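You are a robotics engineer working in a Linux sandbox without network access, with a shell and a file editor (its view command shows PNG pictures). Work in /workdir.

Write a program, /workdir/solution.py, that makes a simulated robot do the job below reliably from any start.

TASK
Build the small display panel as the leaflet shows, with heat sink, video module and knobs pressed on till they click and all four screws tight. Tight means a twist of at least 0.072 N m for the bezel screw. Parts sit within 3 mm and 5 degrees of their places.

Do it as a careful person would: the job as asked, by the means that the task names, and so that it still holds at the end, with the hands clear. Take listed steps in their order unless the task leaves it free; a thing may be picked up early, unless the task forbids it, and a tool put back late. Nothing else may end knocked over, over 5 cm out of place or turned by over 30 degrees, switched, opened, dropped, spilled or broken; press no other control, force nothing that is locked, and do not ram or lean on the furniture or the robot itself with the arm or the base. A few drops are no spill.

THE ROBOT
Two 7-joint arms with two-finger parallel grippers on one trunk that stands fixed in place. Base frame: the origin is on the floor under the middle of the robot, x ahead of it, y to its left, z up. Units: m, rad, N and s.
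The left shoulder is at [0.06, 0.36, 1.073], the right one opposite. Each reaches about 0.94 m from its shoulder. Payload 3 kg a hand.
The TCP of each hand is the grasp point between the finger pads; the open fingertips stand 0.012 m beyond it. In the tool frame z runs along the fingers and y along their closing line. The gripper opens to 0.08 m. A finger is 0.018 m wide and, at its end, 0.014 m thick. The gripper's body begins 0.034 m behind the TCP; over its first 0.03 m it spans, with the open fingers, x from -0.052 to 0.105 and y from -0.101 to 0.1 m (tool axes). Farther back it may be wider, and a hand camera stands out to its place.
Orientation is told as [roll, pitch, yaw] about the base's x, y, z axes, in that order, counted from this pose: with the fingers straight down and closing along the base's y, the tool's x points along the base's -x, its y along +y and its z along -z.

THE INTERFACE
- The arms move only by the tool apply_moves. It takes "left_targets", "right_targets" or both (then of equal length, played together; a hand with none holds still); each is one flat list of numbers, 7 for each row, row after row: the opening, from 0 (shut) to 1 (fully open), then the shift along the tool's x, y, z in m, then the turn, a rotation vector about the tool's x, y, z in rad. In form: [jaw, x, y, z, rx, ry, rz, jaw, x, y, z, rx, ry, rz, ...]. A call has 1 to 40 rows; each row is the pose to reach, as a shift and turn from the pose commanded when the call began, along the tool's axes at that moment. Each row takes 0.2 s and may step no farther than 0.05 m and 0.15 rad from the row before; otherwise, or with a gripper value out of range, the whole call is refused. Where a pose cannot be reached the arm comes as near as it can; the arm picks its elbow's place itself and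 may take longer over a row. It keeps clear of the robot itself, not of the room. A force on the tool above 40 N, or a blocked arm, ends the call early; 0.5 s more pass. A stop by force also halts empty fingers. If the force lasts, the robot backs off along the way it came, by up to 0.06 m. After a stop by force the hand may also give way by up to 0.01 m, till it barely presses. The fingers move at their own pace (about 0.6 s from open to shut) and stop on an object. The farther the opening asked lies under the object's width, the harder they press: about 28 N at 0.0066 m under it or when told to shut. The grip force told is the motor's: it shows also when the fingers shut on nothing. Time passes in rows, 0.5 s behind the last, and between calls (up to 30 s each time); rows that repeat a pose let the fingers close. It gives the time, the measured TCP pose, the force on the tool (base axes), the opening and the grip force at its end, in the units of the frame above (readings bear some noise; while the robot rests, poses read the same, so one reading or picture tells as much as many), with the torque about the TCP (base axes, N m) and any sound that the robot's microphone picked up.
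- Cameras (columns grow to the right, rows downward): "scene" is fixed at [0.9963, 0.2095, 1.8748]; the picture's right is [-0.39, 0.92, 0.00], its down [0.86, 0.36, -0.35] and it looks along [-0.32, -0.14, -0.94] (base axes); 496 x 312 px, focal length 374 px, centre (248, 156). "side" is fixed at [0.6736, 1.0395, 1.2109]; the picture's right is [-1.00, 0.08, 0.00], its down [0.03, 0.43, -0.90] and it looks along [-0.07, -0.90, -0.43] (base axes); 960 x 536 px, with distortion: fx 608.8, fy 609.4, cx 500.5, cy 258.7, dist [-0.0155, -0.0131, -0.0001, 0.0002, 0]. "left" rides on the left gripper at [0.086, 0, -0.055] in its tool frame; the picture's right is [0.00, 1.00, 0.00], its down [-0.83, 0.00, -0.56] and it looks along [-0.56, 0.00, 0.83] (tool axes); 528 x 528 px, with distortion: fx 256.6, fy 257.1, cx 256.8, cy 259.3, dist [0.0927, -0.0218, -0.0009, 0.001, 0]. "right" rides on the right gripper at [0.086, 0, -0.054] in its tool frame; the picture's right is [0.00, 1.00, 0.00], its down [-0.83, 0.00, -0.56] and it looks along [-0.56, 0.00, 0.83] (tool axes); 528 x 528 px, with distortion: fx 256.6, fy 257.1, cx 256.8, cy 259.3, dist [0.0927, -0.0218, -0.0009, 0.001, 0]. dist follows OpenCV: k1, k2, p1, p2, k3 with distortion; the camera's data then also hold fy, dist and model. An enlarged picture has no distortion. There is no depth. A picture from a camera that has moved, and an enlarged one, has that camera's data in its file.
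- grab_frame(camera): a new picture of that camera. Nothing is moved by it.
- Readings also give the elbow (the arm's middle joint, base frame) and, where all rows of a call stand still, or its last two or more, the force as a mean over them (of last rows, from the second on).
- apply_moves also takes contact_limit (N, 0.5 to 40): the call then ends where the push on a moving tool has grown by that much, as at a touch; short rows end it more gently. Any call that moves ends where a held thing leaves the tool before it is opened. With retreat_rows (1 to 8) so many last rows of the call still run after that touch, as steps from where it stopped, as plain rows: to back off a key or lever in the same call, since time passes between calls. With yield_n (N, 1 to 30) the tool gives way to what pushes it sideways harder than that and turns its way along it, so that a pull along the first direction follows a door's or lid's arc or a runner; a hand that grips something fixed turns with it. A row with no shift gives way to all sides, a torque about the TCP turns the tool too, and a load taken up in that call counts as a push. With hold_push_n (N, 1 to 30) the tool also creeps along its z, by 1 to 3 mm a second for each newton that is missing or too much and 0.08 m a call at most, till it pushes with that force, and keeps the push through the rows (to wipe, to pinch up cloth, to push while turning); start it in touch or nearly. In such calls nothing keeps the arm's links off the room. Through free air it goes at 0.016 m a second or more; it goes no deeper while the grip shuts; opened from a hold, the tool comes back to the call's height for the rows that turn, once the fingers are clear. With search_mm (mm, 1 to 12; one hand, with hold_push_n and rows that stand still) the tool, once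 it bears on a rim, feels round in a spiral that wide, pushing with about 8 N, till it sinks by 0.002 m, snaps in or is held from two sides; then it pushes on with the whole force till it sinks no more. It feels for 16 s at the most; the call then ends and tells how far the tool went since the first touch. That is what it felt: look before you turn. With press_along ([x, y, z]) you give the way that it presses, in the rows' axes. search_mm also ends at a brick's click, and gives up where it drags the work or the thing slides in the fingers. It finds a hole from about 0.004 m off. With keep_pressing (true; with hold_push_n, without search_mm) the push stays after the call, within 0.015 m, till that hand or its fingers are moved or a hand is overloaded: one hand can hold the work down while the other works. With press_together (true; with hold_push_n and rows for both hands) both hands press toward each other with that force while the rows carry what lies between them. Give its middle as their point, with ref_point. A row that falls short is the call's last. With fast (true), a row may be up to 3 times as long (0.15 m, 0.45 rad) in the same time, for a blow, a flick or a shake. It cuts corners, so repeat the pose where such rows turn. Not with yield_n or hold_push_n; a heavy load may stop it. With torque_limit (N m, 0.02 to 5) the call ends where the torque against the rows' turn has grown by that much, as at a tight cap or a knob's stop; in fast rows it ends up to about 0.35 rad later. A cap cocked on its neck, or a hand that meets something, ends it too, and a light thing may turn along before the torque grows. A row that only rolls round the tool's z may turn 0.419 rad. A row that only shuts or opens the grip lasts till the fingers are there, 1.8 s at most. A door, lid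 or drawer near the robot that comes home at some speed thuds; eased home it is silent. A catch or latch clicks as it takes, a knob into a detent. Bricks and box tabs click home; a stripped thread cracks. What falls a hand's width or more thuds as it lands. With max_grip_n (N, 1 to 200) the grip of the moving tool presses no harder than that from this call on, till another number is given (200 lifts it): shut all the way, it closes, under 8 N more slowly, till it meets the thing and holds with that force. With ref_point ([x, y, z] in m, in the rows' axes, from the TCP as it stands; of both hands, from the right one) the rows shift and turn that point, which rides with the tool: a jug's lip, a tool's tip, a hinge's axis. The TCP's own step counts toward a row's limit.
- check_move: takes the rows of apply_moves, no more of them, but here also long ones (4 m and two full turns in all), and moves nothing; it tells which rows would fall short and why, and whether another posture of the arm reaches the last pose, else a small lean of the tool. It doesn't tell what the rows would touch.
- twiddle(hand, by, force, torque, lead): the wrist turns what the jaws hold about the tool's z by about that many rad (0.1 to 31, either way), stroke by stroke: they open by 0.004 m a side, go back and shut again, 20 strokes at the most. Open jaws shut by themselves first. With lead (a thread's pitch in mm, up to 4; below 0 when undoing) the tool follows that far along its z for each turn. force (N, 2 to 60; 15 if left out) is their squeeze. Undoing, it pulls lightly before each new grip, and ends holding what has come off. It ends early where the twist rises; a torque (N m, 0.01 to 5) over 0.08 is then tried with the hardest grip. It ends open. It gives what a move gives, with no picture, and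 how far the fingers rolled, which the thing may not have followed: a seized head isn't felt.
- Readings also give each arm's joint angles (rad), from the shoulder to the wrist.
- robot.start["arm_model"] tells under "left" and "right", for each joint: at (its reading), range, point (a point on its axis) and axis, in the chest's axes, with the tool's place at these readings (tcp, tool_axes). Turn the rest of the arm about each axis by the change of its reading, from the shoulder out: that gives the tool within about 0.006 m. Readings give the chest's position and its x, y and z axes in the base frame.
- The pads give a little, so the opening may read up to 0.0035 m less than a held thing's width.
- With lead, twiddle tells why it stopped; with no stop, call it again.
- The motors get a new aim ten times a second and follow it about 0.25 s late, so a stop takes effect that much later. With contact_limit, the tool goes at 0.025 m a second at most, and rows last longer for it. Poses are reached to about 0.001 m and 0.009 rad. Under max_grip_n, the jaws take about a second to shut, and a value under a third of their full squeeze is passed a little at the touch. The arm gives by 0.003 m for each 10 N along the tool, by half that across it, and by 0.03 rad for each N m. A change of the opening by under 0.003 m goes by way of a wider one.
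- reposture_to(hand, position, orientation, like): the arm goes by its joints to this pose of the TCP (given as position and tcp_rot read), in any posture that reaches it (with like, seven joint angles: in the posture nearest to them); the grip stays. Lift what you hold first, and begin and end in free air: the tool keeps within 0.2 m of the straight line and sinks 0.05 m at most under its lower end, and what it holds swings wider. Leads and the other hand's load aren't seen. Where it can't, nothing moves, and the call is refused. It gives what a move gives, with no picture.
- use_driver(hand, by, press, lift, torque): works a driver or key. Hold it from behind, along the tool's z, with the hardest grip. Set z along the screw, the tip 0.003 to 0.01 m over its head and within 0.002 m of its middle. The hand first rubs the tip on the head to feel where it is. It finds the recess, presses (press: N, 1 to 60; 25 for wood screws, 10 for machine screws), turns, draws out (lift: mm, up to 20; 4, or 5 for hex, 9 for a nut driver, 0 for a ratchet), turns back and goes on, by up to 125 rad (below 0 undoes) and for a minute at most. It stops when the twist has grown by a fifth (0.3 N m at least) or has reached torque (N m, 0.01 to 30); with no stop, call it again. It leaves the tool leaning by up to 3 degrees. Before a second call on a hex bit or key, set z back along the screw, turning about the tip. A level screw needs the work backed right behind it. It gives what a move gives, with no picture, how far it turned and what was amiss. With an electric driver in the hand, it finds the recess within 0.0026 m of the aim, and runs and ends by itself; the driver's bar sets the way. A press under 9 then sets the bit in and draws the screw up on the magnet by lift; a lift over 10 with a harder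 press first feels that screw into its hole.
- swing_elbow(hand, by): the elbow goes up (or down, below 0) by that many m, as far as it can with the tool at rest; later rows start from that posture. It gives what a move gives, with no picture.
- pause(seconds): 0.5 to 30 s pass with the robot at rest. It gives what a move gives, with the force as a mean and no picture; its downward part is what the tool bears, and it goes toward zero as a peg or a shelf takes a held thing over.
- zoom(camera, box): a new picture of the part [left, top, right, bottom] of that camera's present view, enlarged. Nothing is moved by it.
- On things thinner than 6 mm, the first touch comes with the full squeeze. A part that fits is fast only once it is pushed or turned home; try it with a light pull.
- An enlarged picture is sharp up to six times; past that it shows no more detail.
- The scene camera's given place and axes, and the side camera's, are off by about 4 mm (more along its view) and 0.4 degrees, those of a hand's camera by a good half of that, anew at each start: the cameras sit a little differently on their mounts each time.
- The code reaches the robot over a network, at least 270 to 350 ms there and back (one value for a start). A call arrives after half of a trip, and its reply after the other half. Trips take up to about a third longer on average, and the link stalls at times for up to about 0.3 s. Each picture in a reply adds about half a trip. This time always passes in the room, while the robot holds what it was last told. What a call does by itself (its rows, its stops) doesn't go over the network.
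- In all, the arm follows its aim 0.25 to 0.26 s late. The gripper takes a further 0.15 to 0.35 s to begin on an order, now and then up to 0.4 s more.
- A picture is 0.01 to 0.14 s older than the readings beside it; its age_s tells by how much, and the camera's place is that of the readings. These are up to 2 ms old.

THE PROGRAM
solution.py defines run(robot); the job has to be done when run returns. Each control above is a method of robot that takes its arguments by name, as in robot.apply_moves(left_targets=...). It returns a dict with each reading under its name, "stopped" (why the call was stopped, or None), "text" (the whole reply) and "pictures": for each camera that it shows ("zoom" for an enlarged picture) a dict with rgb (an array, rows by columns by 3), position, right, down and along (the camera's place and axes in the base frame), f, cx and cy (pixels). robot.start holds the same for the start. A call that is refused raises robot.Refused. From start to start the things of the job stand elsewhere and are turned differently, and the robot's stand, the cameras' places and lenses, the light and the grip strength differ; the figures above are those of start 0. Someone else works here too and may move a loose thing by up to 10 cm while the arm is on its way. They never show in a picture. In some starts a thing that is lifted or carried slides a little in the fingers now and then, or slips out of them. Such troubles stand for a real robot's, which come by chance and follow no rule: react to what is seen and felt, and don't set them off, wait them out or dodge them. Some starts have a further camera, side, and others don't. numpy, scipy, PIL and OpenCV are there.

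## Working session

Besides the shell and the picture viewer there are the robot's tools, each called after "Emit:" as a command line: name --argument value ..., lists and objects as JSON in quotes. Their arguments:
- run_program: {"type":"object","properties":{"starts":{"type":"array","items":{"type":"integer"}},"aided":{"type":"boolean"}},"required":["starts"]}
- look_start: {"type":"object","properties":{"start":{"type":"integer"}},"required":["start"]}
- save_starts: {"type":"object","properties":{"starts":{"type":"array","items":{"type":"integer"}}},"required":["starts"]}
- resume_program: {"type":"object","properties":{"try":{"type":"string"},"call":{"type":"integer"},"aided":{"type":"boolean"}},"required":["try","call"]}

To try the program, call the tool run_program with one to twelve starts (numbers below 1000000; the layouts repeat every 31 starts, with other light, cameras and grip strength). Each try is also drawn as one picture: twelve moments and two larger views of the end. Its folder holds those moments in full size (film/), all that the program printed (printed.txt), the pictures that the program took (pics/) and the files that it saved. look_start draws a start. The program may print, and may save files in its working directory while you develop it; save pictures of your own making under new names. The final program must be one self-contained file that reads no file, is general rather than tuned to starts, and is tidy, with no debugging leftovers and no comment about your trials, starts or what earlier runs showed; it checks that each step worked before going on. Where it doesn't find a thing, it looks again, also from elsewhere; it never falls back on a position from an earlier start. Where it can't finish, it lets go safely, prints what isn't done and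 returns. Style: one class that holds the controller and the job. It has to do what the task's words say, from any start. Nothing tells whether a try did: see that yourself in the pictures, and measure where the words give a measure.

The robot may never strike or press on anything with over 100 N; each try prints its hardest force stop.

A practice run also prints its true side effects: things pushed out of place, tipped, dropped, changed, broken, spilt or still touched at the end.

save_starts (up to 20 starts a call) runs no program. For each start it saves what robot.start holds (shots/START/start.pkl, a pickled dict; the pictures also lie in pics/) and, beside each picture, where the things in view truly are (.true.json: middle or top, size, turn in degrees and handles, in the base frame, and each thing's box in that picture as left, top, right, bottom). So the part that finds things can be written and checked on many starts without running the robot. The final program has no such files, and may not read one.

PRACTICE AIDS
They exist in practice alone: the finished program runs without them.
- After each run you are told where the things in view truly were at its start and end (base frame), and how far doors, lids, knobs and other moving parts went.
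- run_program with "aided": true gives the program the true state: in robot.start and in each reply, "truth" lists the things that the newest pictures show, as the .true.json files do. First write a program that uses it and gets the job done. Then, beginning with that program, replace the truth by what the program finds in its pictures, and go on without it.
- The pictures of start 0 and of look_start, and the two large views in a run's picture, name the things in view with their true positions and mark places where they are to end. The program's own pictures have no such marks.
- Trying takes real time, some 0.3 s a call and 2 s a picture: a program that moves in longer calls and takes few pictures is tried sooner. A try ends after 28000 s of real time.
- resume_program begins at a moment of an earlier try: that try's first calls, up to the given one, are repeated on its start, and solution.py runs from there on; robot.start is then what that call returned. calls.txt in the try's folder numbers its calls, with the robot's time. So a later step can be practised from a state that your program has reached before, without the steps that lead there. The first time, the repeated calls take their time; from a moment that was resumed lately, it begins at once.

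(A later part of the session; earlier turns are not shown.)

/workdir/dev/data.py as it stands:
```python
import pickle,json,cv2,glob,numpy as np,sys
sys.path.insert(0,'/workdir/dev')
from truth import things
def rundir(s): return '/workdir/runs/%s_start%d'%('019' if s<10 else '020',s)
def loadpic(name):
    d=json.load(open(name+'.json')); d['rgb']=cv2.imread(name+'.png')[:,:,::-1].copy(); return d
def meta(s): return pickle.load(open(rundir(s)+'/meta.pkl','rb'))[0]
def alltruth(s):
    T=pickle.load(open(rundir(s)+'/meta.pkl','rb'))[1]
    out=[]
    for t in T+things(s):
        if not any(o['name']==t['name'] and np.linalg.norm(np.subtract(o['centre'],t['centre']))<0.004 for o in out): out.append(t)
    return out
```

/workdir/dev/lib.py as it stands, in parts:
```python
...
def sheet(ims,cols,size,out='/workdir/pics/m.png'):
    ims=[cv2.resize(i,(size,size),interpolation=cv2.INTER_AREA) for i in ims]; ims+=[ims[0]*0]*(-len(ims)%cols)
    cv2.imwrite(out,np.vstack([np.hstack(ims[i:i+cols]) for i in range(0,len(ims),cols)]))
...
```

Emit:
run_program --starts '[20,21,22,23,24,25,26,27,28,29,30]'

```text
start 20: the program ran to its end; ended at 2298 s after 1157 calls; force stops 0; side effects: none; picture: runs/040_start20/film.png
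truly, at the start (base frame, m): main board middle [0.669, 0.449, 0.758], turned -88.0 degrees; round speaker middle [0.691, -0.185, 0.758], turned 165.0 degrees; display module middle [0.749, 0.452, 0.758], turned -88.0 degrees; panel bezel middle [0.906, 0.408, 0.762], turned -84.0 degrees; heat sink middle [0.849, -0.417, 0.746], turned 41.0 degrees; video module middle [0.609, -0.328, 0.748], turned 21.0 degrees; bezel screw middle [0.693, -0.062, 0.748], turned 108.0 degrees; bezel screw middle [0.654, -0.069, 0.748], turned 42.0 degrees; bezel screw middle [0.701, 0.1, 0.748], turned -15.0 degrees; bezel screw middle [0.626, -0.373, 0.748], turned -97.0 degrees; control knob middle [0.649, 0.055, 0.749], turned -96.0 degrees; control knob middle [0.692, -0.434, 0.749], turned 133.0 degrees; small parts board middle [0.705, -0.24, 0.745], turned -90.0 degrees; cross screwdriver middle [0.833, -0.204, 0.755], turned -85.0 degrees; panel housing middle [0.795, 0.09, 0.784], turned -90.0 degrees; electric cross screwdriver middle [0.964, -0.209, 0.899], turned -83.0 degrees
truly, at the end (base frame, m): main board middle [0.795, 0.112, 0.768], turned -90.0 degrees; round speaker middle [0.796, 0.039, 0.765], turned 122.0 degrees; display module middle [0.796, 0.09, 0.789], turned -90.0 degrees; panel bezel middle [0.796, 0.09, 0.797], turned -90.0 degrees; heat sink middle [0.795, 0.13, 0.774], turned 1.0 degrees; video module middle [0.795, 0.089, 0.772], turned 90.0 degrees; bezel screw middle [0.837, 0.199, 0.801], turned 142.0 degrees; bezel screw middle [0.753, -0.019, 0.801], turned 40.0 degrees; bezel screw middle [0.837, -0.019, 0.801], turned 17.0 degrees; bezel screw middle [0.753, 0.199, 0.801], turned -63.0 degrees; control knob middle [0.649, 0.055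, 0.749], turned -96.0 degrees; control knob middle [0.692, -0.434, 0.749], turned 133.0 degrees; display rest middle [0.709, 0.451, 0.746], turned -88.0 degrees; small parts board middle [0.705, -0.24, 0.745], turned -90.0 degrees
truly, parts that move: way bar (green end pushed in: it drives in; red: o slides from -5 (shut) to 5 (open) mm: 5 at the start, 5 to 5 on the way, 5 at the end; electric cross screwdriver shaft turns from 0 (shut) to 360 (open) degrees: 0 at the start, 0 to 0 on the way, 0 at the end
452 Setback: the screw slipped out of the fingers
790 Setback: the screw is not where it was
808 Setback: the screw is not to be got at
1040 Setback: the screw is not where it was
1079 Setback: the screw is not where it was
1155 GAVE UP ('screw',)
1157 Not done: fit screw 4, tighten screw 1, tighten screw 2, tighten screw 3, tighten screw 4, put the driver back, fit knob 1, fit knob 2
1157 END pictures 391 real 3596 cpu 1355

start 21: the program ran to its end; ended at 1102 s after 611 calls; force stops 0; side effects: none; picture: runs/040_start21/film.png
truly, at the start (base frame, m): main board middle [0.567, 0.28, 0.758], turned -95.0 degrees; round speaker middle [0.578, -0.294, 0.758], turned -127.0 degrees; display module middle [0.647, 0.273, 0.758], turned -95.0 degrees; panel bezel middle [0.782, 0.237, 0.762], turned -85.0 degrees; heat sink middle [0.517, -0.453, 0.754], turned -17.0 degrees; video module middle [0.571, -0.552, 0.747], turned 8.0 degrees; bezel screw middle [0.498, -0.151, 0.748], turned 145.0 degrees; bezel screw middle [0.614, -0.232, 0.748], turned -81.0 degrees; bezel screw middle [0.588, -0.199, 0.748], turned -116.0 degrees; bezel screw middle [0.774, -0.236, 0.748], turned -80.0 degrees; control knob middle [0.627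, -0.582, 0.749], turned -107.0 degrees; control knob middle [0.656, -0.405, 0.76], turned 70.0 degrees; display rest middle [0.607, 0.277, 0.746], turned -95.0 degrees; panel housing middle [0.695, -0.06, 0.784], turned -90.0 degrees; bezel rest middle [0.782, 0.237, 0.749], turned -85.0 degrees; small parts board middle [0.605, -0.39, 0.745], turned -90.0 degrees
truly, at the end (base frame, m): main board middle [0.695, -0.037, 0.768], turned -90.0 degrees; round speaker middle [0.695, -0.11, 0.765], turned -98.0 degrees; display module middle [0.695, -0.059, 0.789], turned -90.0 degrees; panel bezel middle [0.695, -0.06, 0.797], turned -90.0 degrees; heat sink middle [0.695, -0.019, 0.774], turned 90.0 degrees; video module middle [0.695, -0.06, 0.772], turned 90.0 degrees; bezel screw middle [0.653, -0.168, 0.797], turned 60.0 degrees; bezel screw middle [0.653, 0.05, 0.797], turned -141.0 degrees; bezel screw middle [0.737, -0.168, 0.797], turned 155.0 degrees; bezel screw middle [0.737, 0.05, 0.797], turned 179.0 degrees; control knob middle [0.695, 0.039, 0.811], turned -58.0 degrees; control knob middle [0.695, -0.157, 0.811], turned 81.0 degrees; small parts board middle [0.605, -0.39, 0.745], turned -90.0 degrees; cross screwdriver middle [0.771, -0.422, 0.755], turned -75.0 degrees; electric cross screwdriver middle [0.897, -0.348, 0.899], turned -128.0 degrees; way bar (green end pushed in: it drives in; red: o middle [0.893, -0.346, 0.848], slid to 0.005 (shut -0.005, open 0.005)
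truly, parts that move: way bar (green end pushed in: it drives in; red: o slides from -5 (shut) to 5 (open) mm: 5 at the start, 5 to 5 on the way, 5 at the end; electric cross screwdriver shaft turns from 0 (shut) to 360 (open) degrees: 0 at the start, -7858.8 to 0 on the way, -7858.8 at the end
496 Setback: the bit does not land in the screw
611 The panel is built.
611 END pictures 149 real 1409 cpu 102

start 22: the program ran to its end; ended at 1577 s after 840 calls; force stops 0; side effects: none; picture: runs/040_start22/film.png
truly, at the start (base frame, m): main board middle [0.516, 0.334, 0.758], turned -86.0 degrees; round speaker middle [0.627, -0.309, 0.758], turned 117.0 degrees; display module middle [0.596, 0.339, 0.758], turned -86.0 degrees; panel bezel middle [0.736, 0.359, 0.762], turned -93.0 degrees; heat sink middle [0.795, -0.117, 0.746], turned -77.0 degrees; video module middle [0.554, -0.206, 0.75], turned 170.0 degrees; bezel screw middle [0.46, -0.088, 0.748], turned -45.0 degrees; bezel screw middle [0.8, -0.205, 0.748], turned -165.0 degrees; bezel screw middle [0.532, -0.134, 0.748], turned -79.0 degrees; bezel screw middle [0.631, -0.508, 0.748], turned 41.0 degrees; control knob middle [0.506, -0.345, 0.76], turned -36.0 degrees; control knob middle [0.547, -0.516, 0.749], turned -160.0 degrees; display rest middle [0.556, 0.337, 0.746], turned -86.0 degrees; bezel rest middle [0.736, 0.359, 0.749], turned -93.0 degrees; electric cross screwdriver middle [0.776, -0.326, 0.899], turned -65.0 degrees; way bar (green end pushed in: it drives in; red: o middle [0.772, -0.328, 0.848], slid to 0.005 (shut -0.005, open 0.005)
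truly, at the end (base frame, m): main board middle [0.645, 0.012, 0.768], turned -90.0 degrees; round speaker middle [0.645, -0.061, 0.765], turned 134.0 degrees; display module middle [0.645, -0.01, 0.789], turned -90.0 degrees; panel bezel middle [0.645, -0.011, 0.797], turned -90.0 degrees; heat sink middle [0.646, 0.03, 0.774], turned -2.0 degrees; video module middle [0.645, -0.011, 0.772], turned 89.0 degrees; bezel screw middle [0.688, 0.099, 0.797], turned -124.0 degrees; bezel screw middle [0.604, 0.099, 0.797], turned 157.0 degrees; bezel screw middle [0.687, -0.119, 0.797], turned 134.0 degrees; control knob middle [0.645, -0.108, 0.811], turned 9.0 degrees; control knob middle [0.646, 0.088, 0.811], turned -115.0 degrees; electric cross screwdriver middle [0.778, -0.325, 0.899], turned -61.0 degrees; way bar (green end pushed in: it drives in; red: o middle [0.773, -0.329, 0.849], slid to 0.005 (shut -0.005, open 0.005); display rest middle [0.556, 0.337, 0.746], turned -86.0 degrees; small parts board middle [0.561, -0.331, 0.745], turned -90.0 degrees; electric cross screwdriver shaft middle [0.777, -0.328, 0.795], turned to -23017.0 degrees (shut 0.0, open 360.0)
truly, parts that move: way bar (green end pushed in: it drives in; red: o slides from -5 (shut) to 5 (open) mm: 5 at the start, 5 to 5 on the way, 5 at the end; electric cross screwdriver shaft turns from 0 (shut) to 360 (open) degrees: 0 at the start, -23017 to 0 on the way, -23017 at the end
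531 Setback: the bit is not to be seen over the screw
544 Setback: the bit is not to be seen over the screw
557 Setback: the bit is not to be seen over the screw
588 Setback: the bit is not to be seen over the screw
621 Setback: the bit is not to be seen over the screw
708 Setback: the knob has moved
712 Setback: the knob is not where it was
840 The panel is built.
840 END pictures 212 real 2179 cpu 181

start 23: the program ran to its end; ended at 1145 s after 620 calls; force stops 0; side effects: none; picture: runs/040_start23/film.png
truly, at the start (base frame, m): main board middle [0.554, 0.387, 0.758], turned -81.0 degrees; round speaker middle [0.517, -0.152, 0.755], turned -80.0 degrees; display module middle [0.633, 0.399, 0.758], turned -81.0 degrees; panel bezel middle [0.811, 0.429, 0.762], turned -88.0 degrees; heat sink middle [0.541, 0.017, 0.746], turned 159.0 degrees; video module middle [0.653, -0.24, 0.753], turned -90.0 degrees; bezel screw middle [0.514, -0.068, 0.748], turned 60.0 degrees; bezel screw middle [0.601, -0.385, 0.748], turned 15.0 degrees; bezel screw middle [0.507, -0.417, 0.748], turned 28.0 degrees; bezel screw middle [0.495, -0.205, 0.748], turned -73.0 degrees; control knob middle [0.584, -0.063, 0.749], turned 125.0 degrees; control knob middle [0.68, -0.446, 0.749], turned -45.0 degrees; display rest middle [0.594, 0.393, 0.746], turned -81.0 degrees; small parts board middle [0.605, -0.24, 0.745], turned -90.0 degrees; electric cross screwdriver middle [0.874, -0.226, 0.899], turned -57.0 degrees; cross screwdriver middle [0.749, -0.254, 0.755], turned -82.0 degrees
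truly, at the end (base frame, m): main board middle [0.696, 0.113, 0.768], turned -90.0 degrees; round speaker middle [0.696, 0.04, 0.765], turned 10.0 degrees; display module middle [0.696, 0.091, 0.789], turned -90.0 degrees; panel bezel middle [0.696, 0.091, 0.797], turned -90.0 degrees; heat sink middle [0.696, 0.131, 0.774], turned 90.0 degrees; video module middle [0.696, 0.09, 0.772], turned -90.0 degrees; bezel screw middle [0.737, -0.019, 0.797], turned -26.0 degrees; bezel screw middle [0.653, -0.019, 0.797], turned -22.0 degrees; bezel screw middle [0.654, 0.199, 0.797], turned -35.0 degrees; bezel screw middle [0.738, 0.199, 0.797], turned -114.0 degrees; control knob middle [0.695, -0.008, 0.811], turned 119.0 degrees; control knob middle [0.696, 0.188, 0.811], turned -32.0 degrees; display rest middle [0.594, 0.393, 0.746], turned -81.0 degrees; bezel rest middle [0.811, 0.429, 0.749], turned -88.0 degrees; small parts board middle [0.605, -0.24, 0.745], turned -90.0 degrees
truly, parts that move: way bar (green end pushed in: it drives in; red: o slides from -5 (shut) to 5 (open) mm: 5 at the start, 5 to 5 on the way, 5 at the end; electric cross screwdriver shaft turns from 0 (shut) to 360 (open) degrees: 0 at the start, -7909.6 to 0 on the way, -7909.6 at the end
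492 Setback: the bit does not land in the screw
620 The panel is built.
620 END pictures 146 real 1476 cpu 107

start 24: the program ran to its end; ended at 1184 s after 644 calls; force stops 0; side effects: none; picture: runs/040_start24/film.png
truly, at the start (base frame, m): main board middle [0.557, 0.358, 0.758], turned -99.0 degrees; round speaker middle [0.52, -0.113, 0.747], turned 105.0 degrees; display module middle [0.636, 0.346, 0.758], turned -99.0 degrees; panel bezel middle [0.828, 0.406, 0.762], turned -70.0 degrees; heat sink middle [0.564, 0.015, 0.746], turned 171.0 degrees; video module middle [0.653, -0.29, 0.753], turned -90.0 degrees; bezel screw middle [0.507, -0.384, 0.748], turned -7.0 degrees; bezel screw middle [0.503, -0.336, 0.748], turned -75.0 degrees; bezel screw middle [0.622, -0.125, 0.748], turned -105.0 degrees; bezel screw middle [0.494, -0.262, 0.748], turned 135.0 degrees; control knob middle [0.754, -0.47, 0.749], turned 25.0 degrees; control knob middle [0.613, -0.459, 0.749], turned 69.0 degrees; display rest middle [0.596, 0.352, 0.746], turned -99.0 degrees; electric cross screwdriver middle [0.818, -0.277, 0.899], turned -80.0 degrees; small parts board middle [0.605, -0.29, 0.745], turned -90.0 degrees; way bar (green end pushed in: it drives in; red: o middle [0.813, -0.278, 0.848], slid to 0.005 (shut -0.005, open 0.005)
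truly, at the end (base frame, m): main board middle [0.695, 0.062, 0.768], turned -90.0 degrees; round speaker middle [0.695, -0.012, 0.765], turned 109.0 degrees; display module middle [0.695, 0.04, 0.789], turned -90.0 degrees; panel bezel middle [0.695, 0.039, 0.797], turned -90.0 degrees; heat sink middle [0.695, 0.08, 0.774], turned 90.0 degrees; video module middle [0.695, 0.039, 0.772], turned -90.0 degrees; bezel screw middle [0.653, 0.149, 0.797], turned 3.0 degrees; bezel screw middle [0.653, -0.069, 0.797], turned -99.0 degrees; bezel screw middle [0.737, -0.069, 0.797], turned -179.0 degrees; bezel screw middle [0.737, 0.149, 0.797], turned 100.0 degrees; control knob middle [0.695, -0.058, 0.811], turned 65.0 degrees; control knob middle [0.695, 0.138, 0.811], turned 82.0 degrees; display rest middle [0.596, 0.352, 0.746], turned -99.0 degrees; electric cross screwdriver middle [0.818, -0.277, 0.899], turned -79.0 degrees; way bar (green end pushed in: it drives in; red: o middle [0.812, -0.278, 0.849], slid to 0.005 (shut -0.005, open 0.005); small parts board middle [0.605, -0.29, 0.745], turned -90.0 degrees
truly, parts that move: way bar (green end pushed in: it drives in; red: o slides from -5 (shut) to 5 (open) mm: 5 at the start, 5 to 5 on the way, 5 at the end; electric cross screwdriver shaft turns from 0 (shut) to 360 (open) degrees: 0 at the start, -10373.4 to 0 on the way, -10373.4 at the end
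558 Setback: the knob is not where it was
644 The panel is built.
644 END pictures 161 real 1527 cpu 119

start 25: the program ran to its end; ended at 1323 s after 675 calls; force stops 0; side effects: none; picture: runs/040_start25/film.png
truly, at the start (base frame, m): main board middle [0.568, 0.287, 0.758], turned -82.0 degrees; round speaker middle [0.577, -0.221, 0.755], turned 44.0 degrees; display module middle [0.647, 0.298, 0.758], turned -82.0 degrees; panel bezel middle [0.816, 0.307, 0.762], turned -89.0 degrees; heat sink middle [0.499, -0.498, 0.746], turned -108.0 degrees; video module middle [0.538, -0.016, 0.747], turned 12.0 degrees; bezel screw middle [0.659, -0.191, 0.748], turned -102.0 degrees; bezel screw middle [0.818, -0.207, 0.748], turned 74.0 degrees; bezel screw middle [0.521, -0.544, 0.748], turned 146.0 degrees; bezel screw middle [0.579, -0.1, 0.748], turned 128.0 degrees; control knob middle [0.637, -0.505, 0.749], turned 41.0 degrees; control knob middle [0.556, -0.357, 0.76], turned -18.0 degrees; electric cross screwdriver middle [0.872, -0.336, 0.899], turned -67.0 degrees; way bar (green end pushed in: it drives in; red: o middle [0.868, -0.338, 0.848], slid to 0.005 (shut -0.005, open 0.005); display rest middle [0.608, 0.293, 0.746], turned -82.0 degrees; small parts board middle [0.605, -0.34, 0.745], turned -90.0 degrees
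truly, at the end (base frame, m): main board middle [0.696, 0.012, 0.768], turned -90.0 degrees; round speaker middle [0.696, -0.061, 0.765], turned 47.0 degrees; display module middle [0.696, -0.01, 0.789], turned -90.0 degrees; panel bezel middle [0.695, -0.009, 0.797], turned -90.0 degrees; heat sink middle [0.696, 0.03, 0.774], turned -90.0 degrees; video module middle [0.696, -0.011, 0.772], turned 90.0 degrees; bezel screw middle [0.737, 0.099, 0.797], turned 149.0 degrees; bezel screw middle [0.653, -0.119, 0.797], turned 108.0 degrees; bezel screw middle [0.653, 0.099, 0.797], turned 167.0 degrees; bezel screw middle [0.737, -0.119, 0.797], turned 75.0 degrees; control knob middle [0.695, -0.108, 0.811], turned 67.0 degrees; control knob middle [0.695, 0.088, 0.811], turned 0.0 degrees; small parts board middle [0.605, -0.34, 0.745], turned -90.0 degrees; electric cross screwdriver middle [0.87, -0.335, 0.899], turned -68.0 degrees; way bar (green end pushed in: it drives in; red: o middle [0.867, -0.337, 0.848], slid to 0.005 (shut -0.005, open 0.005); cross screwdriver middle [0.775, -0.359, 0.755], turned -89.0 degrees
truly, parts that move: way bar (green end pushed in: it drives in; red: o slides from -5 (shut) to 5 (open) mm: 5 at the start, 5 to 5 on the way, 5 at the end; electric cross screwdriver shaft turns from 0 (shut) to 360 (open) degrees: 0 at the start, -8011.5 to 0 on the way, -8011.5 at the end
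126 Setback: the sink has moved
130 Setback: the sink is not where it was
675 The panel is built.
675 END pictures 175 real 1792 cpu 195

start 26: the program ran to its end; ended at 1131 s after 618 calls; force stops 0; side effects: none; picture: runs/040_start26/film.png
truly, at the start (base frame, m): main board middle [0.555, 0.411, 0.758], turned -103.0 degrees; round speaker middle [0.495, -0.239, 0.747], turned -9.0 degrees; display module middle [0.633, 0.393, 0.758], turned -103.0 degrees; panel bezel middle [0.812, 0.375, 0.762], turned -94.0 degrees; heat sink middle [0.572, -0.07, 0.746], turned 125.0 degrees; video module middle [0.493, -0.115, 0.747], turned -164.0 degrees; bezel screw middle [0.559, 0.111, 0.748], turned 176.0 degrees; bezel screw middle [0.586, 0.1, 0.748], turned -75.0 degrees; bezel screw middle [0.499, -0.028, 0.748], turned -61.0 degrees; bezel screw middle [0.503, -0.198, 0.748], turned 30.0 degrees; control knob middle [0.585, -0.359, 0.756], turned -140.0 degrees; control knob middle [0.68, -0.319, 0.76], turned -135.0 degrees; electric cross screwdriver middle [0.897, -0.212, 0.899], turned -106.0 degrees; way bar (green end pushed in: it drives in; red: o middle [0.893, -0.21, 0.848], slid to 0.005 (shut -0.005, open 0.005); display rest middle [0.594, 0.402, 0.746], turned -103.0 degrees; cross screwdriver middle [0.78, -0.221, 0.755], turned -76.0 degrees
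truly, at the end (base frame, m): main board middle [0.696, 0.112, 0.768], turned -90.0 degrees; round speaker middle [0.696, 0.04, 0.765], turned 32.0 degrees; display module middle [0.695, 0.091, 0.789], turned -90.0 degrees; panel bezel middle [0.695, 0.091, 0.797], turned -90.0 degrees; heat sink middle [0.696, 0.13, 0.774], turned -180.0 degrees; video module middle [0.696, 0.089, 0.772], turned -90.0 degrees; bezel screw middle [0.737, -0.019, 0.797], turned 49.0 degrees; bezel screw middle [0.738, 0.199, 0.797], turned 164.0 degrees; bezel screw middle [0.654, 0.199, 0.797], turned -132.0 degrees; bezel screw middle [0.653, -0.019, 0.797], turned -11.0 degrees; control knob middle [0.696, 0.188, 0.811], turned -127.0 degrees; control knob middle [0.695, -0.008, 0.811], turned -119.0 degrees; display rest middle [0.594, 0.402, 0.746], turned -103.0 degrees; bezel rest middle [0.812, 0.375, 0.749], turned -94.0 degrees; small parts board middle [0.605, -0.24, 0.745], turned -90.0 degrees
truly, parts that move: way bar (green end pushed in: it drives in; red: o slides from -5 (shut) to 5 (open) mm: 5 at the start, 5 to 5 on the way, 5 at the end; electric cross screwdriver shaft turns from 0 (shut) to 360 (open) degrees: 0 at the start, -8057.3 to 0 on the way, -8057.3 at the end
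342 Setback: the screw is not where it was
573 Setback: the knob slipped out of the fingers
618 The panel is built.
618 END pictures 158 real 1525 cpu 131

start 27: the program ran to its end; ended at 1084 s after 601 calls; force stops 0; side effects: none; picture: runs/040_start27/film.png
truly, at the start (base frame, m): main board middle [0.595, 0.305, 0.758], turned -84.0 degrees; round speaker middle [0.66, -0.482, 0.747], turned -135.0 degrees; display module middle [0.675, 0.313, 0.758], turned -84.0 degrees; panel bezel middle [0.839, 0.367, 0.762], turned -82.0 degrees; heat sink middle [0.632, -0.306, 0.757], turned -5.0 degrees; video module middle [0.605, 0.066, 0.747], turned 77.0 degrees; bezel screw middle [0.651, -0.182, 0.748], turned 167.0 degrees; bezel screw middle [0.576, -0.041, 0.748], turned 88.0 degrees; bezel screw middle [0.671, -0.532, 0.748], turned -135.0 degrees; bezel screw middle [0.871, -0.497, 0.748], turned -74.0 degrees; control knob middle [0.576, -0.145, 0.749], turned -1.0 degrees; control knob middle [0.593, -0.089, 0.749], turned -1.0 degrees; display rest middle [0.635, 0.309, 0.746], turned -84.0 degrees; small parts board middle [0.655, -0.34, 0.745], turned -90.0 degrees; panel housing middle [0.745, -0.01, 0.784], turned -90.0 degrees; bezel rest middle [0.839, 0.367, 0.749], turned -82.0 degrees
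truly, at the end (base frame, m): main board middle [0.745, 0.012, 0.768], turned -90.0 degrees; round speaker middle [0.745, -0.061, 0.765], turned -124.0 degrees; display module middle [0.745, -0.01, 0.789], turned -90.0 degrees; panel bezel middle [0.745, -0.01, 0.797], turned -90.0 degrees; heat sink middle [0.745, 0.03, 0.774], turned 0.0 degrees; video module middle [0.745, -0.011, 0.772], turned 90.0 degrees; bezel screw middle [0.787, -0.12, 0.797], turned 88.0 degrees; bezel screw middle [0.788, 0.098, 0.797], turned 52.0 degrees; bezel screw middle [0.704, 0.099, 0.797], turned -158.0 degrees; bezel screw middle [0.703, -0.119, 0.797], turned -69.0 degrees; control knob middle [0.745, 0.088, 0.811], turned 27.0 degrees; control knob middle [0.745, -0.108, 0.811], turned 6.0 degrees; small parts board middle [0.655, -0.34, 0.745], turned -90.0 degrees; display rest middle [0.635, 0.309, 0.746], turned -84.0 degrees; electric cross screwdriver middle [0.897, -0.324, 0.899], turned -88.0 degrees; way bar (green end pushed in: it drives in; red: o middle [0.891, -0.325, 0.849], slid to 0.005 (shut -0.005, open 0.005)
truly, parts that move: way bar (green end pushed in: it drives in; red: o slides from -5 (shut) to 5 (open) mm: 5 at the start, 5 to 5 on the way, 5 at the end; electric cross screwdriver shaft turns from 0 (shut) to 360 (open) degrees: 0 at the start, -8395.5 to 0 on the way, -8395.5 at the end
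601 The panel is built.
601 END pictures 145 real 1376 cpu 98

start 28: the program ran to its end; ended at 1148 s after 609 calls; force stops 0; side effects: none; picture: runs/040_start28/film.png
truly, at the start (base frame, m): main board middle [0.49, 0.447, 0.758], turned -89.0 degrees; round speaker middle [0.536, -0.071, 0.747], turned 167.0 degrees; display module middle [0.57, 0.448, 0.758], turned -89.0 degrees; panel bezel middle [0.746, 0.382, 0.762], turned -91.0 degrees; heat sink middle [0.495, 0.028, 0.746], turned -147.0 degrees; video module middle [0.615, -0.116, 0.748], turned 72.0 degrees; bezel screw middle [0.552, 0.032, 0.748], turned 23.0 degrees; bezel screw middle [0.547, -0.408, 0.748], turned -135.0 degrees; bezel screw middle [0.458, -0.241, 0.748], turned 114.0 degrees; bezel screw middle [0.617, -0.41, 0.748], turned 61.0 degrees; control knob middle [0.451, -0.345, 0.749], turned -8.0 degrees; control knob middle [0.505, -0.251, 0.76], turned -90.0 degrees; electric cross screwdriver middle [0.806, -0.205, 0.899], turned -109.0 degrees; way bar (green end pushed in: it drives in; red: o middle [0.802, -0.203, 0.848], slid to 0.005 (shut -0.005, open 0.005); electric cross screwdriver shaft middle [0.807, -0.205, 0.795], turned to 0.0 degrees (shut 0.0, open 360.0); cross screwdriver middle [0.703, -0.229, 0.755], turned -83.0 degrees
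truly, at the end (base frame, m): main board middle [0.645, 0.112, 0.768], turned -90.0 degrees; round speaker middle [0.644, 0.039, 0.765], turned 174.0 degrees; display module middle [0.644, 0.09, 0.789], turned -90.0 degrees; panel bezel middle [0.645, 0.09, 0.797], turned -90.0 degrees; heat sink middle [0.645, 0.13, 0.774], turned 179.0 degrees; video module middle [0.645, 0.089, 0.772], turned 90.0 degrees; bezel screw middle [0.688, 0.199, 0.797], turned -130.0 degrees; bezel screw middle [0.602, -0.018, 0.797], turned -166.0 degrees; bezel screw middle [0.686, -0.019, 0.797], turned 99.0 degrees; bezel screw middle [0.604, 0.2, 0.797], turned 34.0 degrees; control knob middle [0.646, 0.188, 0.811], turned 26.0 degrees; control knob middle [0.644, -0.008, 0.811], turned -72.0 degrees; display rest middle [0.53, 0.447, 0.746], turned -89.0 degrees; bezel rest middle [0.746, 0.382, 0.749], turned -91.0 degrees; electric cross screwdriver middle [0.809, -0.205, 0.899], turned -109.0 degrees; small parts board middle [0.555, -0.24, 0.745], turned -90.0 degrees
truly, parts that move: way bar (green end pushed in: it drives in; red: o slides from -5 (shut) to 5 (open) mm: 5 at the start, 5 to 5 on the way, 5 at the end; electric cross screwdriver shaft turns from 0 (shut) to 360 (open) degrees: 0 at the start, -7919 to 0 on the way, -7919 at the end
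116 Setback: the sink has moved
120 Setback: the sink is not where it was
275 Setback: the bezel slipped out of the fingers
609 The panel is built.
609 END pictures 159 real 1486 cpu 170

start 29: the program ran to its end; ended at 1226 s after 681 calls; force stops 0; side effects: none; picture: runs/040_start29/film.png
truly, at the start (base frame, m): main board middle [0.6, 0.435, 0.758], turned -84.0 degrees; round speaker middle [0.713, -0.179, 0.758], turned 133.0 degrees; display module middle [0.679, 0.444, 0.758], turned -84.0 degrees; panel bezel middle [0.833, 0.469, 0.762], turned -103.0 degrees; heat sink middle [0.832, -0.082, 0.746], turned 163.0 degrees; video module middle [0.537, -0.274, 0.747], turned 178.0 degrees; bezel screw middle [0.554, -0.323, 0.748], turned 128.0 degrees; bezel screw middle [0.78, -0.384, 0.748], turned -64.0 degrees; bezel screw middle [0.562, -0.371, 0.748], turned 147.0 degrees; bezel screw middle [0.612, -0.099, 0.748], turned -116.0 degrees; control knob middle [0.603, 0.061, 0.749], turned -51.0 degrees; control knob middle [0.554, -0.423, 0.749], turned 114.0 degrees; display rest middle [0.64, 0.44, 0.746], turned -84.0 degrees; small parts board middle [0.655, -0.24, 0.745], turned -90.0 degrees; panel housing middle [0.745, 0.09, 0.784], turned -90.0 degrees
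truly, at the end (base frame, m): main board middle [0.745, 0.112, 0.768], turned -90.0 degrees; round speaker middle [0.745, 0.039, 0.765], turned 151.0 degrees; display module middle [0.745, 0.09, 0.789], turned -90.0 degrees; panel bezel middle [0.746, 0.09, 0.797], turned -90.0 degrees; heat sink middle [0.745, 0.13, 0.774], turned 0.0 degrees; video module middle [0.745, 0.089, 0.772], turned 90.0 degrees; bezel screw middle [0.787, -0.018, 0.797], turned 88.0 degrees; bezel screw middle [0.703, -0.018, 0.797], turned -119.0 degrees; bezel screw middle [0.787, 0.2, 0.797], turned -170.0 degrees; control knob middle [0.745, 0.189, 0.811], turned -80.0 degrees; control knob middle [0.745, -0.007, 0.811], turned 157.0 degrees; display rest middle [0.64, 0.44, 0.746], turned -84.0 degrees; bezel rest middle [0.833, 0.469, 0.749], turned -103.0 degrees; small parts board middle [0.655, -0.24, 0.745], turned -90.0 degrees
truly, parts that move: way bar (green end pushed in: it drives in; red: o slides from -5 (shut) to 5 (open) mm: 5 at the start, 5 to 5 on the way, 5 at the end; electric cross screwdriver shaft turns from 0 (shut) to 360 (open) degrees: 0 at the start, -7927.8 to 0 on the way, -7927.8 at the end
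681 The panel is built.
681 END pictures 165 real 1548 cpu 113

start 30: the program ran to its end; ended at 1269 s after 653 calls; force stops 0; side effects: none; picture: runs/040_start30/film.png
truly, at the start (base frame, m): main board middle [0.512, 0.437, 0.758], turned -82.0 degrees; round speaker middle [0.599, -0.148, 0.758], turned 38.0 degrees; display module middle [0.591, 0.448, 0.758], turned -82.0 degrees; panel bezel middle [0.739, 0.453, 0.762], turned -93.0 degrees; heat sink middle [0.507, -0.015, 0.746], turned -80.0 degrees; video module middle [0.666, -0.395, 0.747], turned 144.0 degrees; bezel screw middle [0.807, -0.002, 0.748], turned -174.0 degrees; bezel screw middle [0.709, -0.068, 0.748], turned -154.0 degrees; bezel screw middle [0.472, -0.338, 0.748], turned -164.0 degrees; bezel screw middle [0.475, 0.067, 0.748], turned -88.0 degrees; control knob middle [0.532, -0.203, 0.76], turned -115.0 degrees; control knob middle [0.62, -0.093, 0.76], turned 94.0 degrees; display rest middle [0.551, 0.443, 0.746], turned -82.0 degrees; panel housing middle [0.645, 0.14, 0.784], turned -90.0 degrees; electric cross screwdriver middle [0.789, -0.172, 0.899], turned -81.0 degrees; small parts board middle [0.561, -0.179, 0.745], turned -93.0 degrees
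truly, at the end (base frame, m): main board middle [0.645, 0.161, 0.768], turned -90.0 degrees; round speaker middle [0.645, 0.089, 0.765], turned 63.0 degrees; display module middle [0.645, 0.139, 0.789], turned -90.0 degrees; panel bezel middle [0.646, 0.14, 0.797], turned -90.0 degrees; heat sink middle [0.645, 0.179, 0.774], turned 0.0 degrees; video module middle [0.645, 0.138, 0.772], turned -90.0 degrees; bezel screw middle [0.603, 0.031, 0.797], turned -149.0 degrees; bezel screw middle [0.604, 0.249, 0.797], turned -103.0 degrees; bezel screw middle [0.688, 0.248, 0.797], turned -158.0 degrees; control knob middle [0.646, 0.238, 0.811], turned -80.0 degrees; control knob middle [0.645, 0.042, 0.811], turned 97.0 degrees; display rest middle [0.551, 0.443, 0.746], turned -82.0 degrees; bezel rest middle [0.739, 0.453, 0.749], turned -93.0 degrees; balancer cover middle [0.725, -0.86, 0.753], turned -90.0 degrees; electric cross screwdriver middle [0.791, -0.176, 0.899], turned -79.0 degrees
truly, parts that move: way bar (green end pushed in: it drives in; red: o slides from -5 (shut) to 5 (open) mm: 5 at the start, 5 to 5 on the way, 5 at the end; electric cross screwdriver shaft turns from 0 (shut) to 360 (open) degrees: 0 at the start, -8717.3 to 0 on the way, -8717.3 at the end
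209 Setback: the speaker has moved
213 Setback: the speaker is not where it was
653 The panel is built.
653 END pictures 164 real 1646 cpu 205
```

```bash
cd /workdir; dev/lg 040_start20 425 1160 | grep -v -E 'identify nothing|plan None|gauge|NO q|!! (set_aside|install|drag)' | cut -c1-120 | head -90
```

```text
 425  848 has_slid screw False q0.93 e5.6 [-0.08 -0.32 0.24|0.3 -1.6 3.5]  at [ 0. -0.  4.] 
 428  851    .mv right 3 z 814.1 F [-1.8 -0.4 -0.2] w 7.6  r9 touch 
 430  857 install ('screw', '', 'saved 430') 
 436  863 look screw right ok q0.76 e5.0 rel (108.1 -42.2 38.2 y169.9 t2.4)  
 437  863 install ('screw', '=========', 'saved 437') 
 443  876 look screw right ok q0.75 e4.9 rel (460.9 -172.9 -14.0 y95.6 t1.2)  
 443  876 plan screw right w9 cost 11.5 grip 35 pick [ 26.1 -21.9   7.7] 
 447  885    .mv right 4 z 763.2 F [ 0.  -0.2 -0.2] w 15.7   
 448  890 close_on w 7.7 hover q0.83 e4.9 off [0.08 -0.16 0.40|0.0 -0.0 0.1] 
 452  897    .mv right z 835.3 F [-0.5  0.9 -0.4] w 0.2  r8 the held thing left the tool 
 456  903 look screw right NO noview rel (85.9 -61.0 15.2 y-90.6 t178.5)  
 462  910 look screw right ok q0.72 e3.0 rel (122.0 -84.3 -10.3 y-9.3 t84.0)  
 537 1011 look screw right ok q0.64 e1.9 rel (71.7 16.7 58.0 y-95.0 t150.8)  
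 565 1054 look screw left ok q0.77 e2.1 rel (-70.8 -9.4 42.3 y77.3 t90.6)  
 716 1330 look screw right ok q0.66 e2.8 rel (121.2 -84.8 -10.3 y26.5 t85.6)  
 722 1341 look screw right ok q0.65 e1.9 rel (58.9 -23.6 50.7 y100.7 t121.2)  
 773 1418 identify screw q0.75 e3.1 (710.9 -33.8 743.5 y-87.5 t85.0) 
 773 1418 survey ([], 'saved 773') 
 773 1418 hunt screw -> screw (710.9 -33.8 743.5 y-87.5 t85.0) cpu 132
 777 1423 look screw right ok q0.75 e3.8 rel (122.1 -85.2 -10.6 y5.5 t84.0)  
 782 1462    .mv right 3 z 762.7 F [0.  0.2 0.7] w 23.2  r11 touch 
 783 1465    .mv right 3 z 753.2 F [3.8 0.6 3.2] w 23.2   
 784 1471 drag (133.1 -123.6 -10.6 y5.5 t84.0) cpu 77
 784 1471 set_aside (133.1 -123.6 -10.6 y5.5 t84.0) cpu 103
 784 1471 install ('screw', '', 'saved 784') cpu 263
 800 1493 look screw right ok q0.91 e3.9 rel (122.9 -91.7 -6.3 y134.8 t115.8)  
 800 1493 hunt screw -> screw (704.4 -34.4 747.7 y45.3 t115.8) cpu 5
 804 1502 look screw right ok q0.75 e3.4 rel (122.1 -90.7 -8.0 y131.6 t113.5)  
 808 1538    .mv right 3 z 756.4 F [-1.   0.2  1.9] w 18.8   
 818 1553 look screw right ok q0.69 e3.4 rel (121.5 -88.9 -11.7 y91.4 t77.9)  
 855 1599 look screw right ok q0.69 e2.0 rel (141.9 -1.7 37.4 y87.5 t153.4)  
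 880 1633 look screw right ok q0.64 e1.9 rel (72.9 14.6 59.1 y-91.1 t150.1)  
 885 1643 look screw right ok q0.72 e2.2 rel (72.9 -11.6 43.5 y70.2 t92.1)  
 891 1652 look screw right ok q0.72 e2.0 rel (171.1 -4.4 13.3 y32.2 t150.2)  
 966 1792 look screw right ok q0.73 e2.1 rel (140.7 -0.9 31.6 y105.9 t120.9)  
 977 1814 look screw right ok q0.83 e2.1 rel (81.3 -61.1 18.7 y-89.7 t179.2)  
1026 1893 identify screw q0.80 e2.9 (702.7 -41.2 754.6 y111.2 t151.4) 
1026 1893 survey ([], 'saved 1026') 
1026 1893 hunt screw -> screw (702.7 -41.2 754.6 y111.2 t151.4) cpu 100
1030 1898 look screw right ok q0.72 e3.8 rel (119.9 -89.0 -12.0 y92.7 t77.9)  
1034 1934    .mv right 3 z 768.5 F [-0.3  0.   0.9] w 36.1  r11 touch 
1035 1938    .mv right 3 z 760.1 F [2.  0.6 3. ] w 36.1   
1036 1944 drag (135.3 -125.9 -12.0 y92.7 t77.9) cpu 84
1036 1944 set_aside (135.3 -125.9 -12.0 y92.7 t77.9) cpu 119
1036 1944 install ('screw', '', 'saved 1036') cpu 259
1048 1960 look screw right ok q0.75 e4.3 rel (122.6 -89.3 -11.7 y92.9 t77.8)  
1048 1960 hunt screw -> screw (706.9 -34.0 742.3 y3.4 t77.8) cpu 5
1052 1968 look screw right ok q0.79 e4.9 rel (122.2 -89.7 -11.7 y91.9 t78.5)  
1059 2013    .mv left 3 z 760.8 F [-0.3 -0.2  1. ] w 14.8  r12 touch 
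1060 2016    .mv left 3 z 753.2 F [2.1 1.6 2.8] w 14.8   
1061 2022 drag (148.1 -120.2 -11.7 y91.9 t78.5) cpu 73
1061 2022 set_aside (148.1 -120.2 -11.7 y91.9 t78.5) cpu 104
1061 2022 install ('screw', '', 'saved 1061') cpu 142
1067 2029 look screw left ok q0.80 e3.8 rel (133.7 -102.6 -11.8 y114.5 t77.2)  
1073 2071    .mv right 3 z 764.1 F [-0.6 -0.1  0.4] w 66.1  r11 touch 
1074 2074    .mv right 3 z 755.5 F [2.8 2.6 3.3] w 66.0   
1075 2080 drag (137.7 -142.4 -11.8 y114.5 t77.2) cpu 76
1075 2080 set_aside (137.7 -142.4 -11.8 y114.5 t77.2) cpu 125
1075 2080 install ('screw', '', 'saved 1075') cpu 173
1086 2094 look screw right ok q0.74 e3.8 rel (134.4 -103.8 -11.7 y107.5 t77.4)  
1086 2094 hunt screw -> screw (692.4 -46.0 742.3 y18.0 t77.4) cpu 5
1090 2103 look screw right ok q0.76 e4.5 rel (134.3 -103.9 -11.7 y107.8 t77.7)  
1090 2103 plan screw right w9 cost 39.6 grip 73 pick [ 4.3  0.8 25.9] 
1094 2137    .mv right 4 z 755.1 F [-0.3  1.  -0.8] w 20.5   
1095 2142 close_on w 7.7 hover q0.73 e2.7 off [-0.18 -0.11 0.48|0.2 0.1 0.0] 
1100 2153 has_slid screw False q0.71 e2.2 [-3.40 0.21 2.47|-0.9 -2.4 0.1]  at [ -3.  -5. -95.] 
1102 2156    .mv right 3 z 754.3 F [ 1.4 -0.2  0.2] w 7.8  r4 touch 
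1104 2161 set_aside (125.3 -152.4 -12.1 y-7.3 t78.0) cpu 41
1104 2161 install ('screw', '', 'saved 1104') cpu 87
1110 2169 look screw right ok q0.76 e4.0 rel (126.1 -151.0 -12.4 y-9.8 t76.7)  
1110 2169 plan screw left w9 cost 18.2 grip 77 pick [ 0.   0.4 79.1] 
1117 2210    .mv left 4 z 755.8 F [ 0.   0.1 -0.6] w 15.7   
1118 2215 close_on w 7.5 hover q0.64 e1.7 off [-0.30 0.17 1.30|-0.1 0.3 -0.1] 
1124 2229 has_slid screw False q0.84 e4.2 [-0.82 0.61 0.31|-7.4 0.7 -1.5]  at [-74.  19. 133.] 
1127 2231    .mv left 3 z 816.2 F [ 0.9 -0.1 -0.6] w 7.5  r9 touch 
1129 2237 install ('screw', '', 'saved 1129') cpu 44
1136 2249 look screw left ok q0.66 e3.3 rel (-111.7 -40.4 36.9 y50.3 t2.5)  
1137 2249 plan screw left w9 cost 6.0 grip 0 pick [ 0.1 -2.5 64. ] 
1141 2260    .mv left 4 z 813.7 F [ 0.5 -0.1 -0.6] w 15.6   
1142 2266 close_on w 8.0 hover q0.81 e4.1 off [0.33 0.30 0.07|-0.1 -0.3 -0.1] 
1146 2273 has_slid screw True q0.89 e5.1 [1.71 1.71 -0.86|-2.0 0.9 -18.3]  at [ 0.  0. -1.] 
1149 2276 has_slid screw False q0.88 e5.0 [0.05 0.15 0.02|-1.6 2.1 18.6]  at [ 0.  0. -1.] 
1152 2279    .mv left 3 z 822.3 F [ 0.2 -0.1  0.2] w 8.0  r3 touch 
1153 2281    .mv left 8 3 z 813.7 F [-1.2 -0.5  0.3] w 8.0  r8 sank 
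1155 2294 install ('screw', '', 'saved 1155') cpu 8
```

```bash
cd /workdir; dev/lg 040_start22 470 690 | grep -v -E 'gauge' | cut -c1-125 | head -70
```

```text
 471  879    .mv right 2.5 z 1009.0 F [-0.5  0.  -3. ] w 42.3  r8 touch 
 471  882 set_bit [-0.4 -0.3  2.5] 
 472  882    .mv right 12 0.15 z 1004.6 F [-0.3 -0.6 -1.9] w 42.3  r27 torque 
 474  890 tighten (True, 'q0.86 e4.5', '(110.4 -39.6 33.5 y95.9 t0.4)', '', '=========', 'saved 474') 
 480  900 has_slid driver True q0.96 e4.4 [0.74 1.54 -1.71|-0.8 0.5 -0.7]  at [ 26. -30. -25.] 
 483  903 has_slid driver False q0.96 e4.4 [-0.43 0.18 -0.48|-0.0 -0.1 0.1]  at [ 26. -31. -26.] 
 489  914 sight q0.84 e4.8 [1.12 -2.17 -0.00|0.0 0.0 -0.8] lean 0 screw (109.8 44.2 37.8 y152.6 t1.0)  
 491  916    .mv right 2.5 z 1008.8 F [-0.3  0.5 -2.4] w 42.3  r7 touch 
 493  920    .mv right 2.5 z 1010.9 F [ 0.2  0.1 -3.6] w 42.3  r5 touch 
 495  923    .mv right 2.5 z 1008.8 F [-0.3 -0.2 -1.9] w 42.3  r8 touch 
 495  926 set_bit [0.3 0.9 2.2] 
 496  926    .mv right 12 0.15 z 1003.6 F [-1.7 -0.2 -1.3] w 42.3  r26 torque 
 498  933 tighten (True, 'q0.83 e4.2', '(110.0 44.5 33.2 y87.3 t0.7)', '', '=========', 'saved 498') 
 504  946 has_slid driver False q0.96 e4.4 [1.39 0.16 -1.76|0.6 0.5 0.9]  at [ 35. -21. -26.] 
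 510  957 sight q0.65 e2.8 [-1.15 -0.11 0.00|-0.0 0.0 0.9] lean 0 screw (-108.0 -39.5 37.6 y-175.3 t1.4)  
 512  959    .mv right 2.5 z 1010.8 F [ 0.9  0.2 -3. ] w 41.9  r6 touch 
 512  961 set_bit [ 0.5  0.  -0. ] 
 513  961    .mv right 12 0.15 z 1002.3 F [-1.4  2.5  8.1] w 41.9   
 515  972 tighten (False, 'q0.78 e3.3', '(-108.2 -39.6 33.7 y86.6 t0.4)', '', '=========', 'saved 515') 
 522  983 has_slid driver True q0.89 e3.9 [3.77 1.40 -2.01|0.9 0.9 1.6]  at [ 35. -21. -26.] 
 525  986 has_slid driver False q0.91 e4.0 [1.18 -0.01 -1.90|-0.3 0.9 -0.3]  at [ 35. -20. -24.] 
 531  997 !! tighten the bit is not to be seen over the screw
 538 1009 has_slid driver False q0.86 e3.6 [-0.57 -0.16 1.04|0.3 -0.2 0.3]  at [ 36. -21. -24.] 
 544 1020 !! tighten the bit is not to be seen over the screw
 551 1032 has_slid driver False q0.89 e3.8 [1.44 -0.41 -2.00|-0.3 0.8 -0.5]  at [ 36. -20. -24.] 
 557 1043 !! tighten the bit is not to be seen over the screw
 564 1055 has_slid driver False q0.86 e3.6 [0.75 -0.63 -1.12|0.0 0.5 -0.2]  at [ 36. -20. -24.] 
 571 1067 sight q0.59 e2.1 [-0.90 -2.05 -0.00|-0.0 0.0 0.7] lean 0 screw (-108.0 -39.7 33.5 y94.2 t1.4)  
 573 1069    .mv right 2.5 z 1006.1 F [-0.2  0.2 -1.5] w 41.9  r9 touch 
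 573 1072 set_bit [0.1 0.  1.5] 
 574 1072    .mv right 12 0.15 z 1006.1 F [-0.3  0.7 10.1] w 41.9   
 576 1083 tighten (False, 'q0.82 e4.1', '(-108.0 -39.5 33.4 y90.4 t0.4)', '', '=========', 'saved 576') 
 582 1092 has_slid driver False q0.89 e3.9 [1.84 -0.86 -2.43|0.2 1.0 -0.2]  at [ 36. -21. -24.] 
 588 1103 !! tighten the bit is not to be seen over the screw
 595 1115 has_slid driver False q0.87 e3.6 [-0.11 -0.80 0.78|-0.2 0.0 -0.5]  at [ 36. -21. -24.] 
 602 1128 sight q0.62 e2.4 [-0.56 -2.24 0.00|-0.0 -0.0 41.8] lean 0 screw (-108.2 -39.6 33.6 y84.0 t1.5)  
 604 1130    .mv right 2.5 z 1006.2 F [-0.2 -0.1 -3.4] w 41.9  r6 touch 
 606 1133    .mv right 2.5 z 1006.0 F [ 0.7 -0.3 -2.5] w 41.9  r7 touch 
 606 1136 set_bit [-0.5  0.2  1.7] 
 607 1136    .mv right 12 0.15 z 1005.9 F [-0.8 -0.1  8.1] w 41.8   
 609 1146 tighten (False, 'q0.81 e4.0', '(-108.2 -39.5 33.5 y91.6 t0.4)', '', '=========', 'saved 609') 
 615 1156 has_slid driver False q0.87 e3.7 [1.69 -1.54 -1.55|0.2 0.9 -0.4]  at [ 36. -20. -24.] 
 621 1167 !! tighten the bit is not to be seen over the screw
 628 1179 has_slid driver False q0.89 e3.8 [0.07 -1.48 0.70|-0.1 -0.0 -0.7]  at [ 36. -20. -24.] 
 634 1190 sight q0.53 e1.4 [1.61 1.00 -0.00|-0.0 -0.0 8.6] lean 0 screw (-108.0 -39.7 33.6 y95.3 t1.5)  
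 636 1192    .mv right 2.5 z 1002.1 F [ 0.  -0.6 -0.8] w 41.8  r10 touch 
 636 1195 set_bit [-0.3  0.3  5.6] 
 637 1195    .mv right 12 0.15 z 1001.9 F [-2.5  2.3 10. ] w 42.5   
 639 1206 tighten (False, 'q0.77 e3.1', '(-108.1 -39.7 33.9 y95.1 t0.2)', '', '=========', 'saved 639') 
 646 1217 has_slid driver True q0.86 e3.6 [-1.72 2.23 2.34|1.7 -0.6 3.3]  at [ 36. -21. -24.] 
 649 1220 has_slid driver False q0.84 e3.4 [-0.32 -0.05 -0.08|0.1 -0.1 0.1]  at [ 36. -19. -20.] 
 655 1231 sight q0.71 e3.4 [-0.61 0.02 -0.00|-0.0 0.0 -4.8] lean 0 screw (-107.8 -39.4 33.3 y84.9 t1.1)  
 657 1233    .mv right 2.5 z 1005.8 F [ 0.   0.  -3.2] w 42.4  r9 touch 
 657 1236 set_bit [-0.1  0.3  2.3] 
 658 1236    .mv right 12 0.15 z 1003.2 F [ 0.3  1.  -1.4] w 42.4  r7 torque 
 660 1240 tighten (True, 'q0.78 e3.7', '(-107.9 -39.5 33.4 y83.7 t0.3)', '', '=========', 'saved 660') 
 666 1250 has_slid driver False q0.85 e3.6 [-0.65 -0.65 -0.04|-0.2 -0.1 -0.5]  at [ 35. -21. -20.] 
 672 1261 sight q0.77 e4.1 [1.20 -1.82 -0.00|0.0 0.0 4.6] lean 0 screw (-107.9 44.3 37.0 y171.8 t1.7)  
 674 1263    .mv right 2.5 z 1007.0 F [ 0.5  0.1 -3.3] w 42.4  r10 touch 
 676 1268    .mv right 2.5 z 1006.7 F [ 0.3 -0.3 -2.6] w 42.4  r10 touch 
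 676 1271 set_bit [-0.1 -0.7  5.1] 
 677 1271    .mv right 12 0.15 z 1002.9 F [ 0.   0.1 -1.6] w 42.3  r26 torque 
 679 1279 tighten (True, 'q0.79 e3.4', '(-108.0 44.3 33.3 y98.9 t0.1)', '', '=========', 'saved 679') 
 686 1295 has_slid driver False q0.85 e3.5 [0.84 -2.05 -1.44|-0.1 0.5 -1.1]  at [ 18. -36. -18.] 
 688 1297    .mv right 3 z 967.6 F [-0.4  0.3 -3.4] w 41.9   
 689 1306    .mv right 3 z 945.9 F [ 0.2 -0.1 -2.4] w 41.9  r20 touch 
```

```bash
cd /workdir/runs/040_start22; ls v05[1-7]*bit* v06[0-5]*bit* | head -40 | tr '\n' ' '; cd ../../dev; cat mont.py; python3 - <<'EOF'
from lib import *
L=[f for n in ('0489','0510','0531','0571','0602','0634') for f in sorted(glob.glob('/workdir/runs/040_start22/v%s_bit*'%n))]
ims=[]
for f in L:
    im=cv2.imread(f); cv2.putText(im,f.split('/')[-1],(3,20),0,0.7,(0,255,255),2); ims.append(im)
sheet(ims,4,380)
EOF
```

```text
v0510_bit_0_q65.jpg v0510_bit_1_q65.jpg v0531_bit_0_q36.jpg v0531_bit_1_q36.jpg v0544_bit_0_q36.jpg v0544_bit_1_q36.jpg v0557_bit_0_q40.jpg v0557_bit_1_q40.jpg v0571_bit_0_q59.jpg v0571_bit_1_q59.jpg v0602_bit_0_q62.jpg v0602_bit_1_q62.jpg v0621_bit_0_q42.jpg v0621_bit_1_q42.jpg v0634_bit_0_q52.jpg v0634_bit_1_q52.jpg v0655_bit_0_q71.jpg v0655_bit_1_q71.jpg import sys,cv2,numpy as np
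def mont(files,out,cols=3,rot=False,size=528,gamma=1.0):
    ims=[]
    for f in files:
        im=cv2.imread(f) if isinstance(f,str) else f
        if im is None: continue
        if rot: im=im[::-1,::-1]
        s=size/max(im.shape[:2]); im=cv2.resize(im,None,fx=s,fy=s,interpolation=cv2.INTER_AREA if s<1 else cv2.INTER_CUBIC)
        if gamma!=1: im=((im/255.)**gamma*255).astype(np.uint8)
        c=np.zeros((size,size,3),np.uint8); c[:im.shape[0],:im.shape[1]]=im[:size,:size]
        if isinstance(f,str): cv2.putText(c,'/'.join(f.split('/')[-3:])[-40:],(3,14),0,0.45,(0,255,255),1)
        ims.append(c)
    while len(ims)%cols: ims.append(np.zeros((size,size,3),np.uint8))
    cv2.imwrite(out,np.vstack([np.hstack(ims[i:i+cols]) for i in range(0,len(ims),cols)]))
if __name__=='__main__':
    import argparse
    a=argparse.ArgumentParser(); a.add_argument('files',nargs='+'); a.add_argument('-o',default='/tmp/m.png'); a.add_argument('-c',type=int,default=3); a.add_argument('-r',action='store_true'); a.add_argument('-s',type=int,default=528); a.add_argument('-g',type=float,default=1.0)
    a=a.parse_args(); mont(a.files,a.o,a.c,a.r,a.s,a.g)
```

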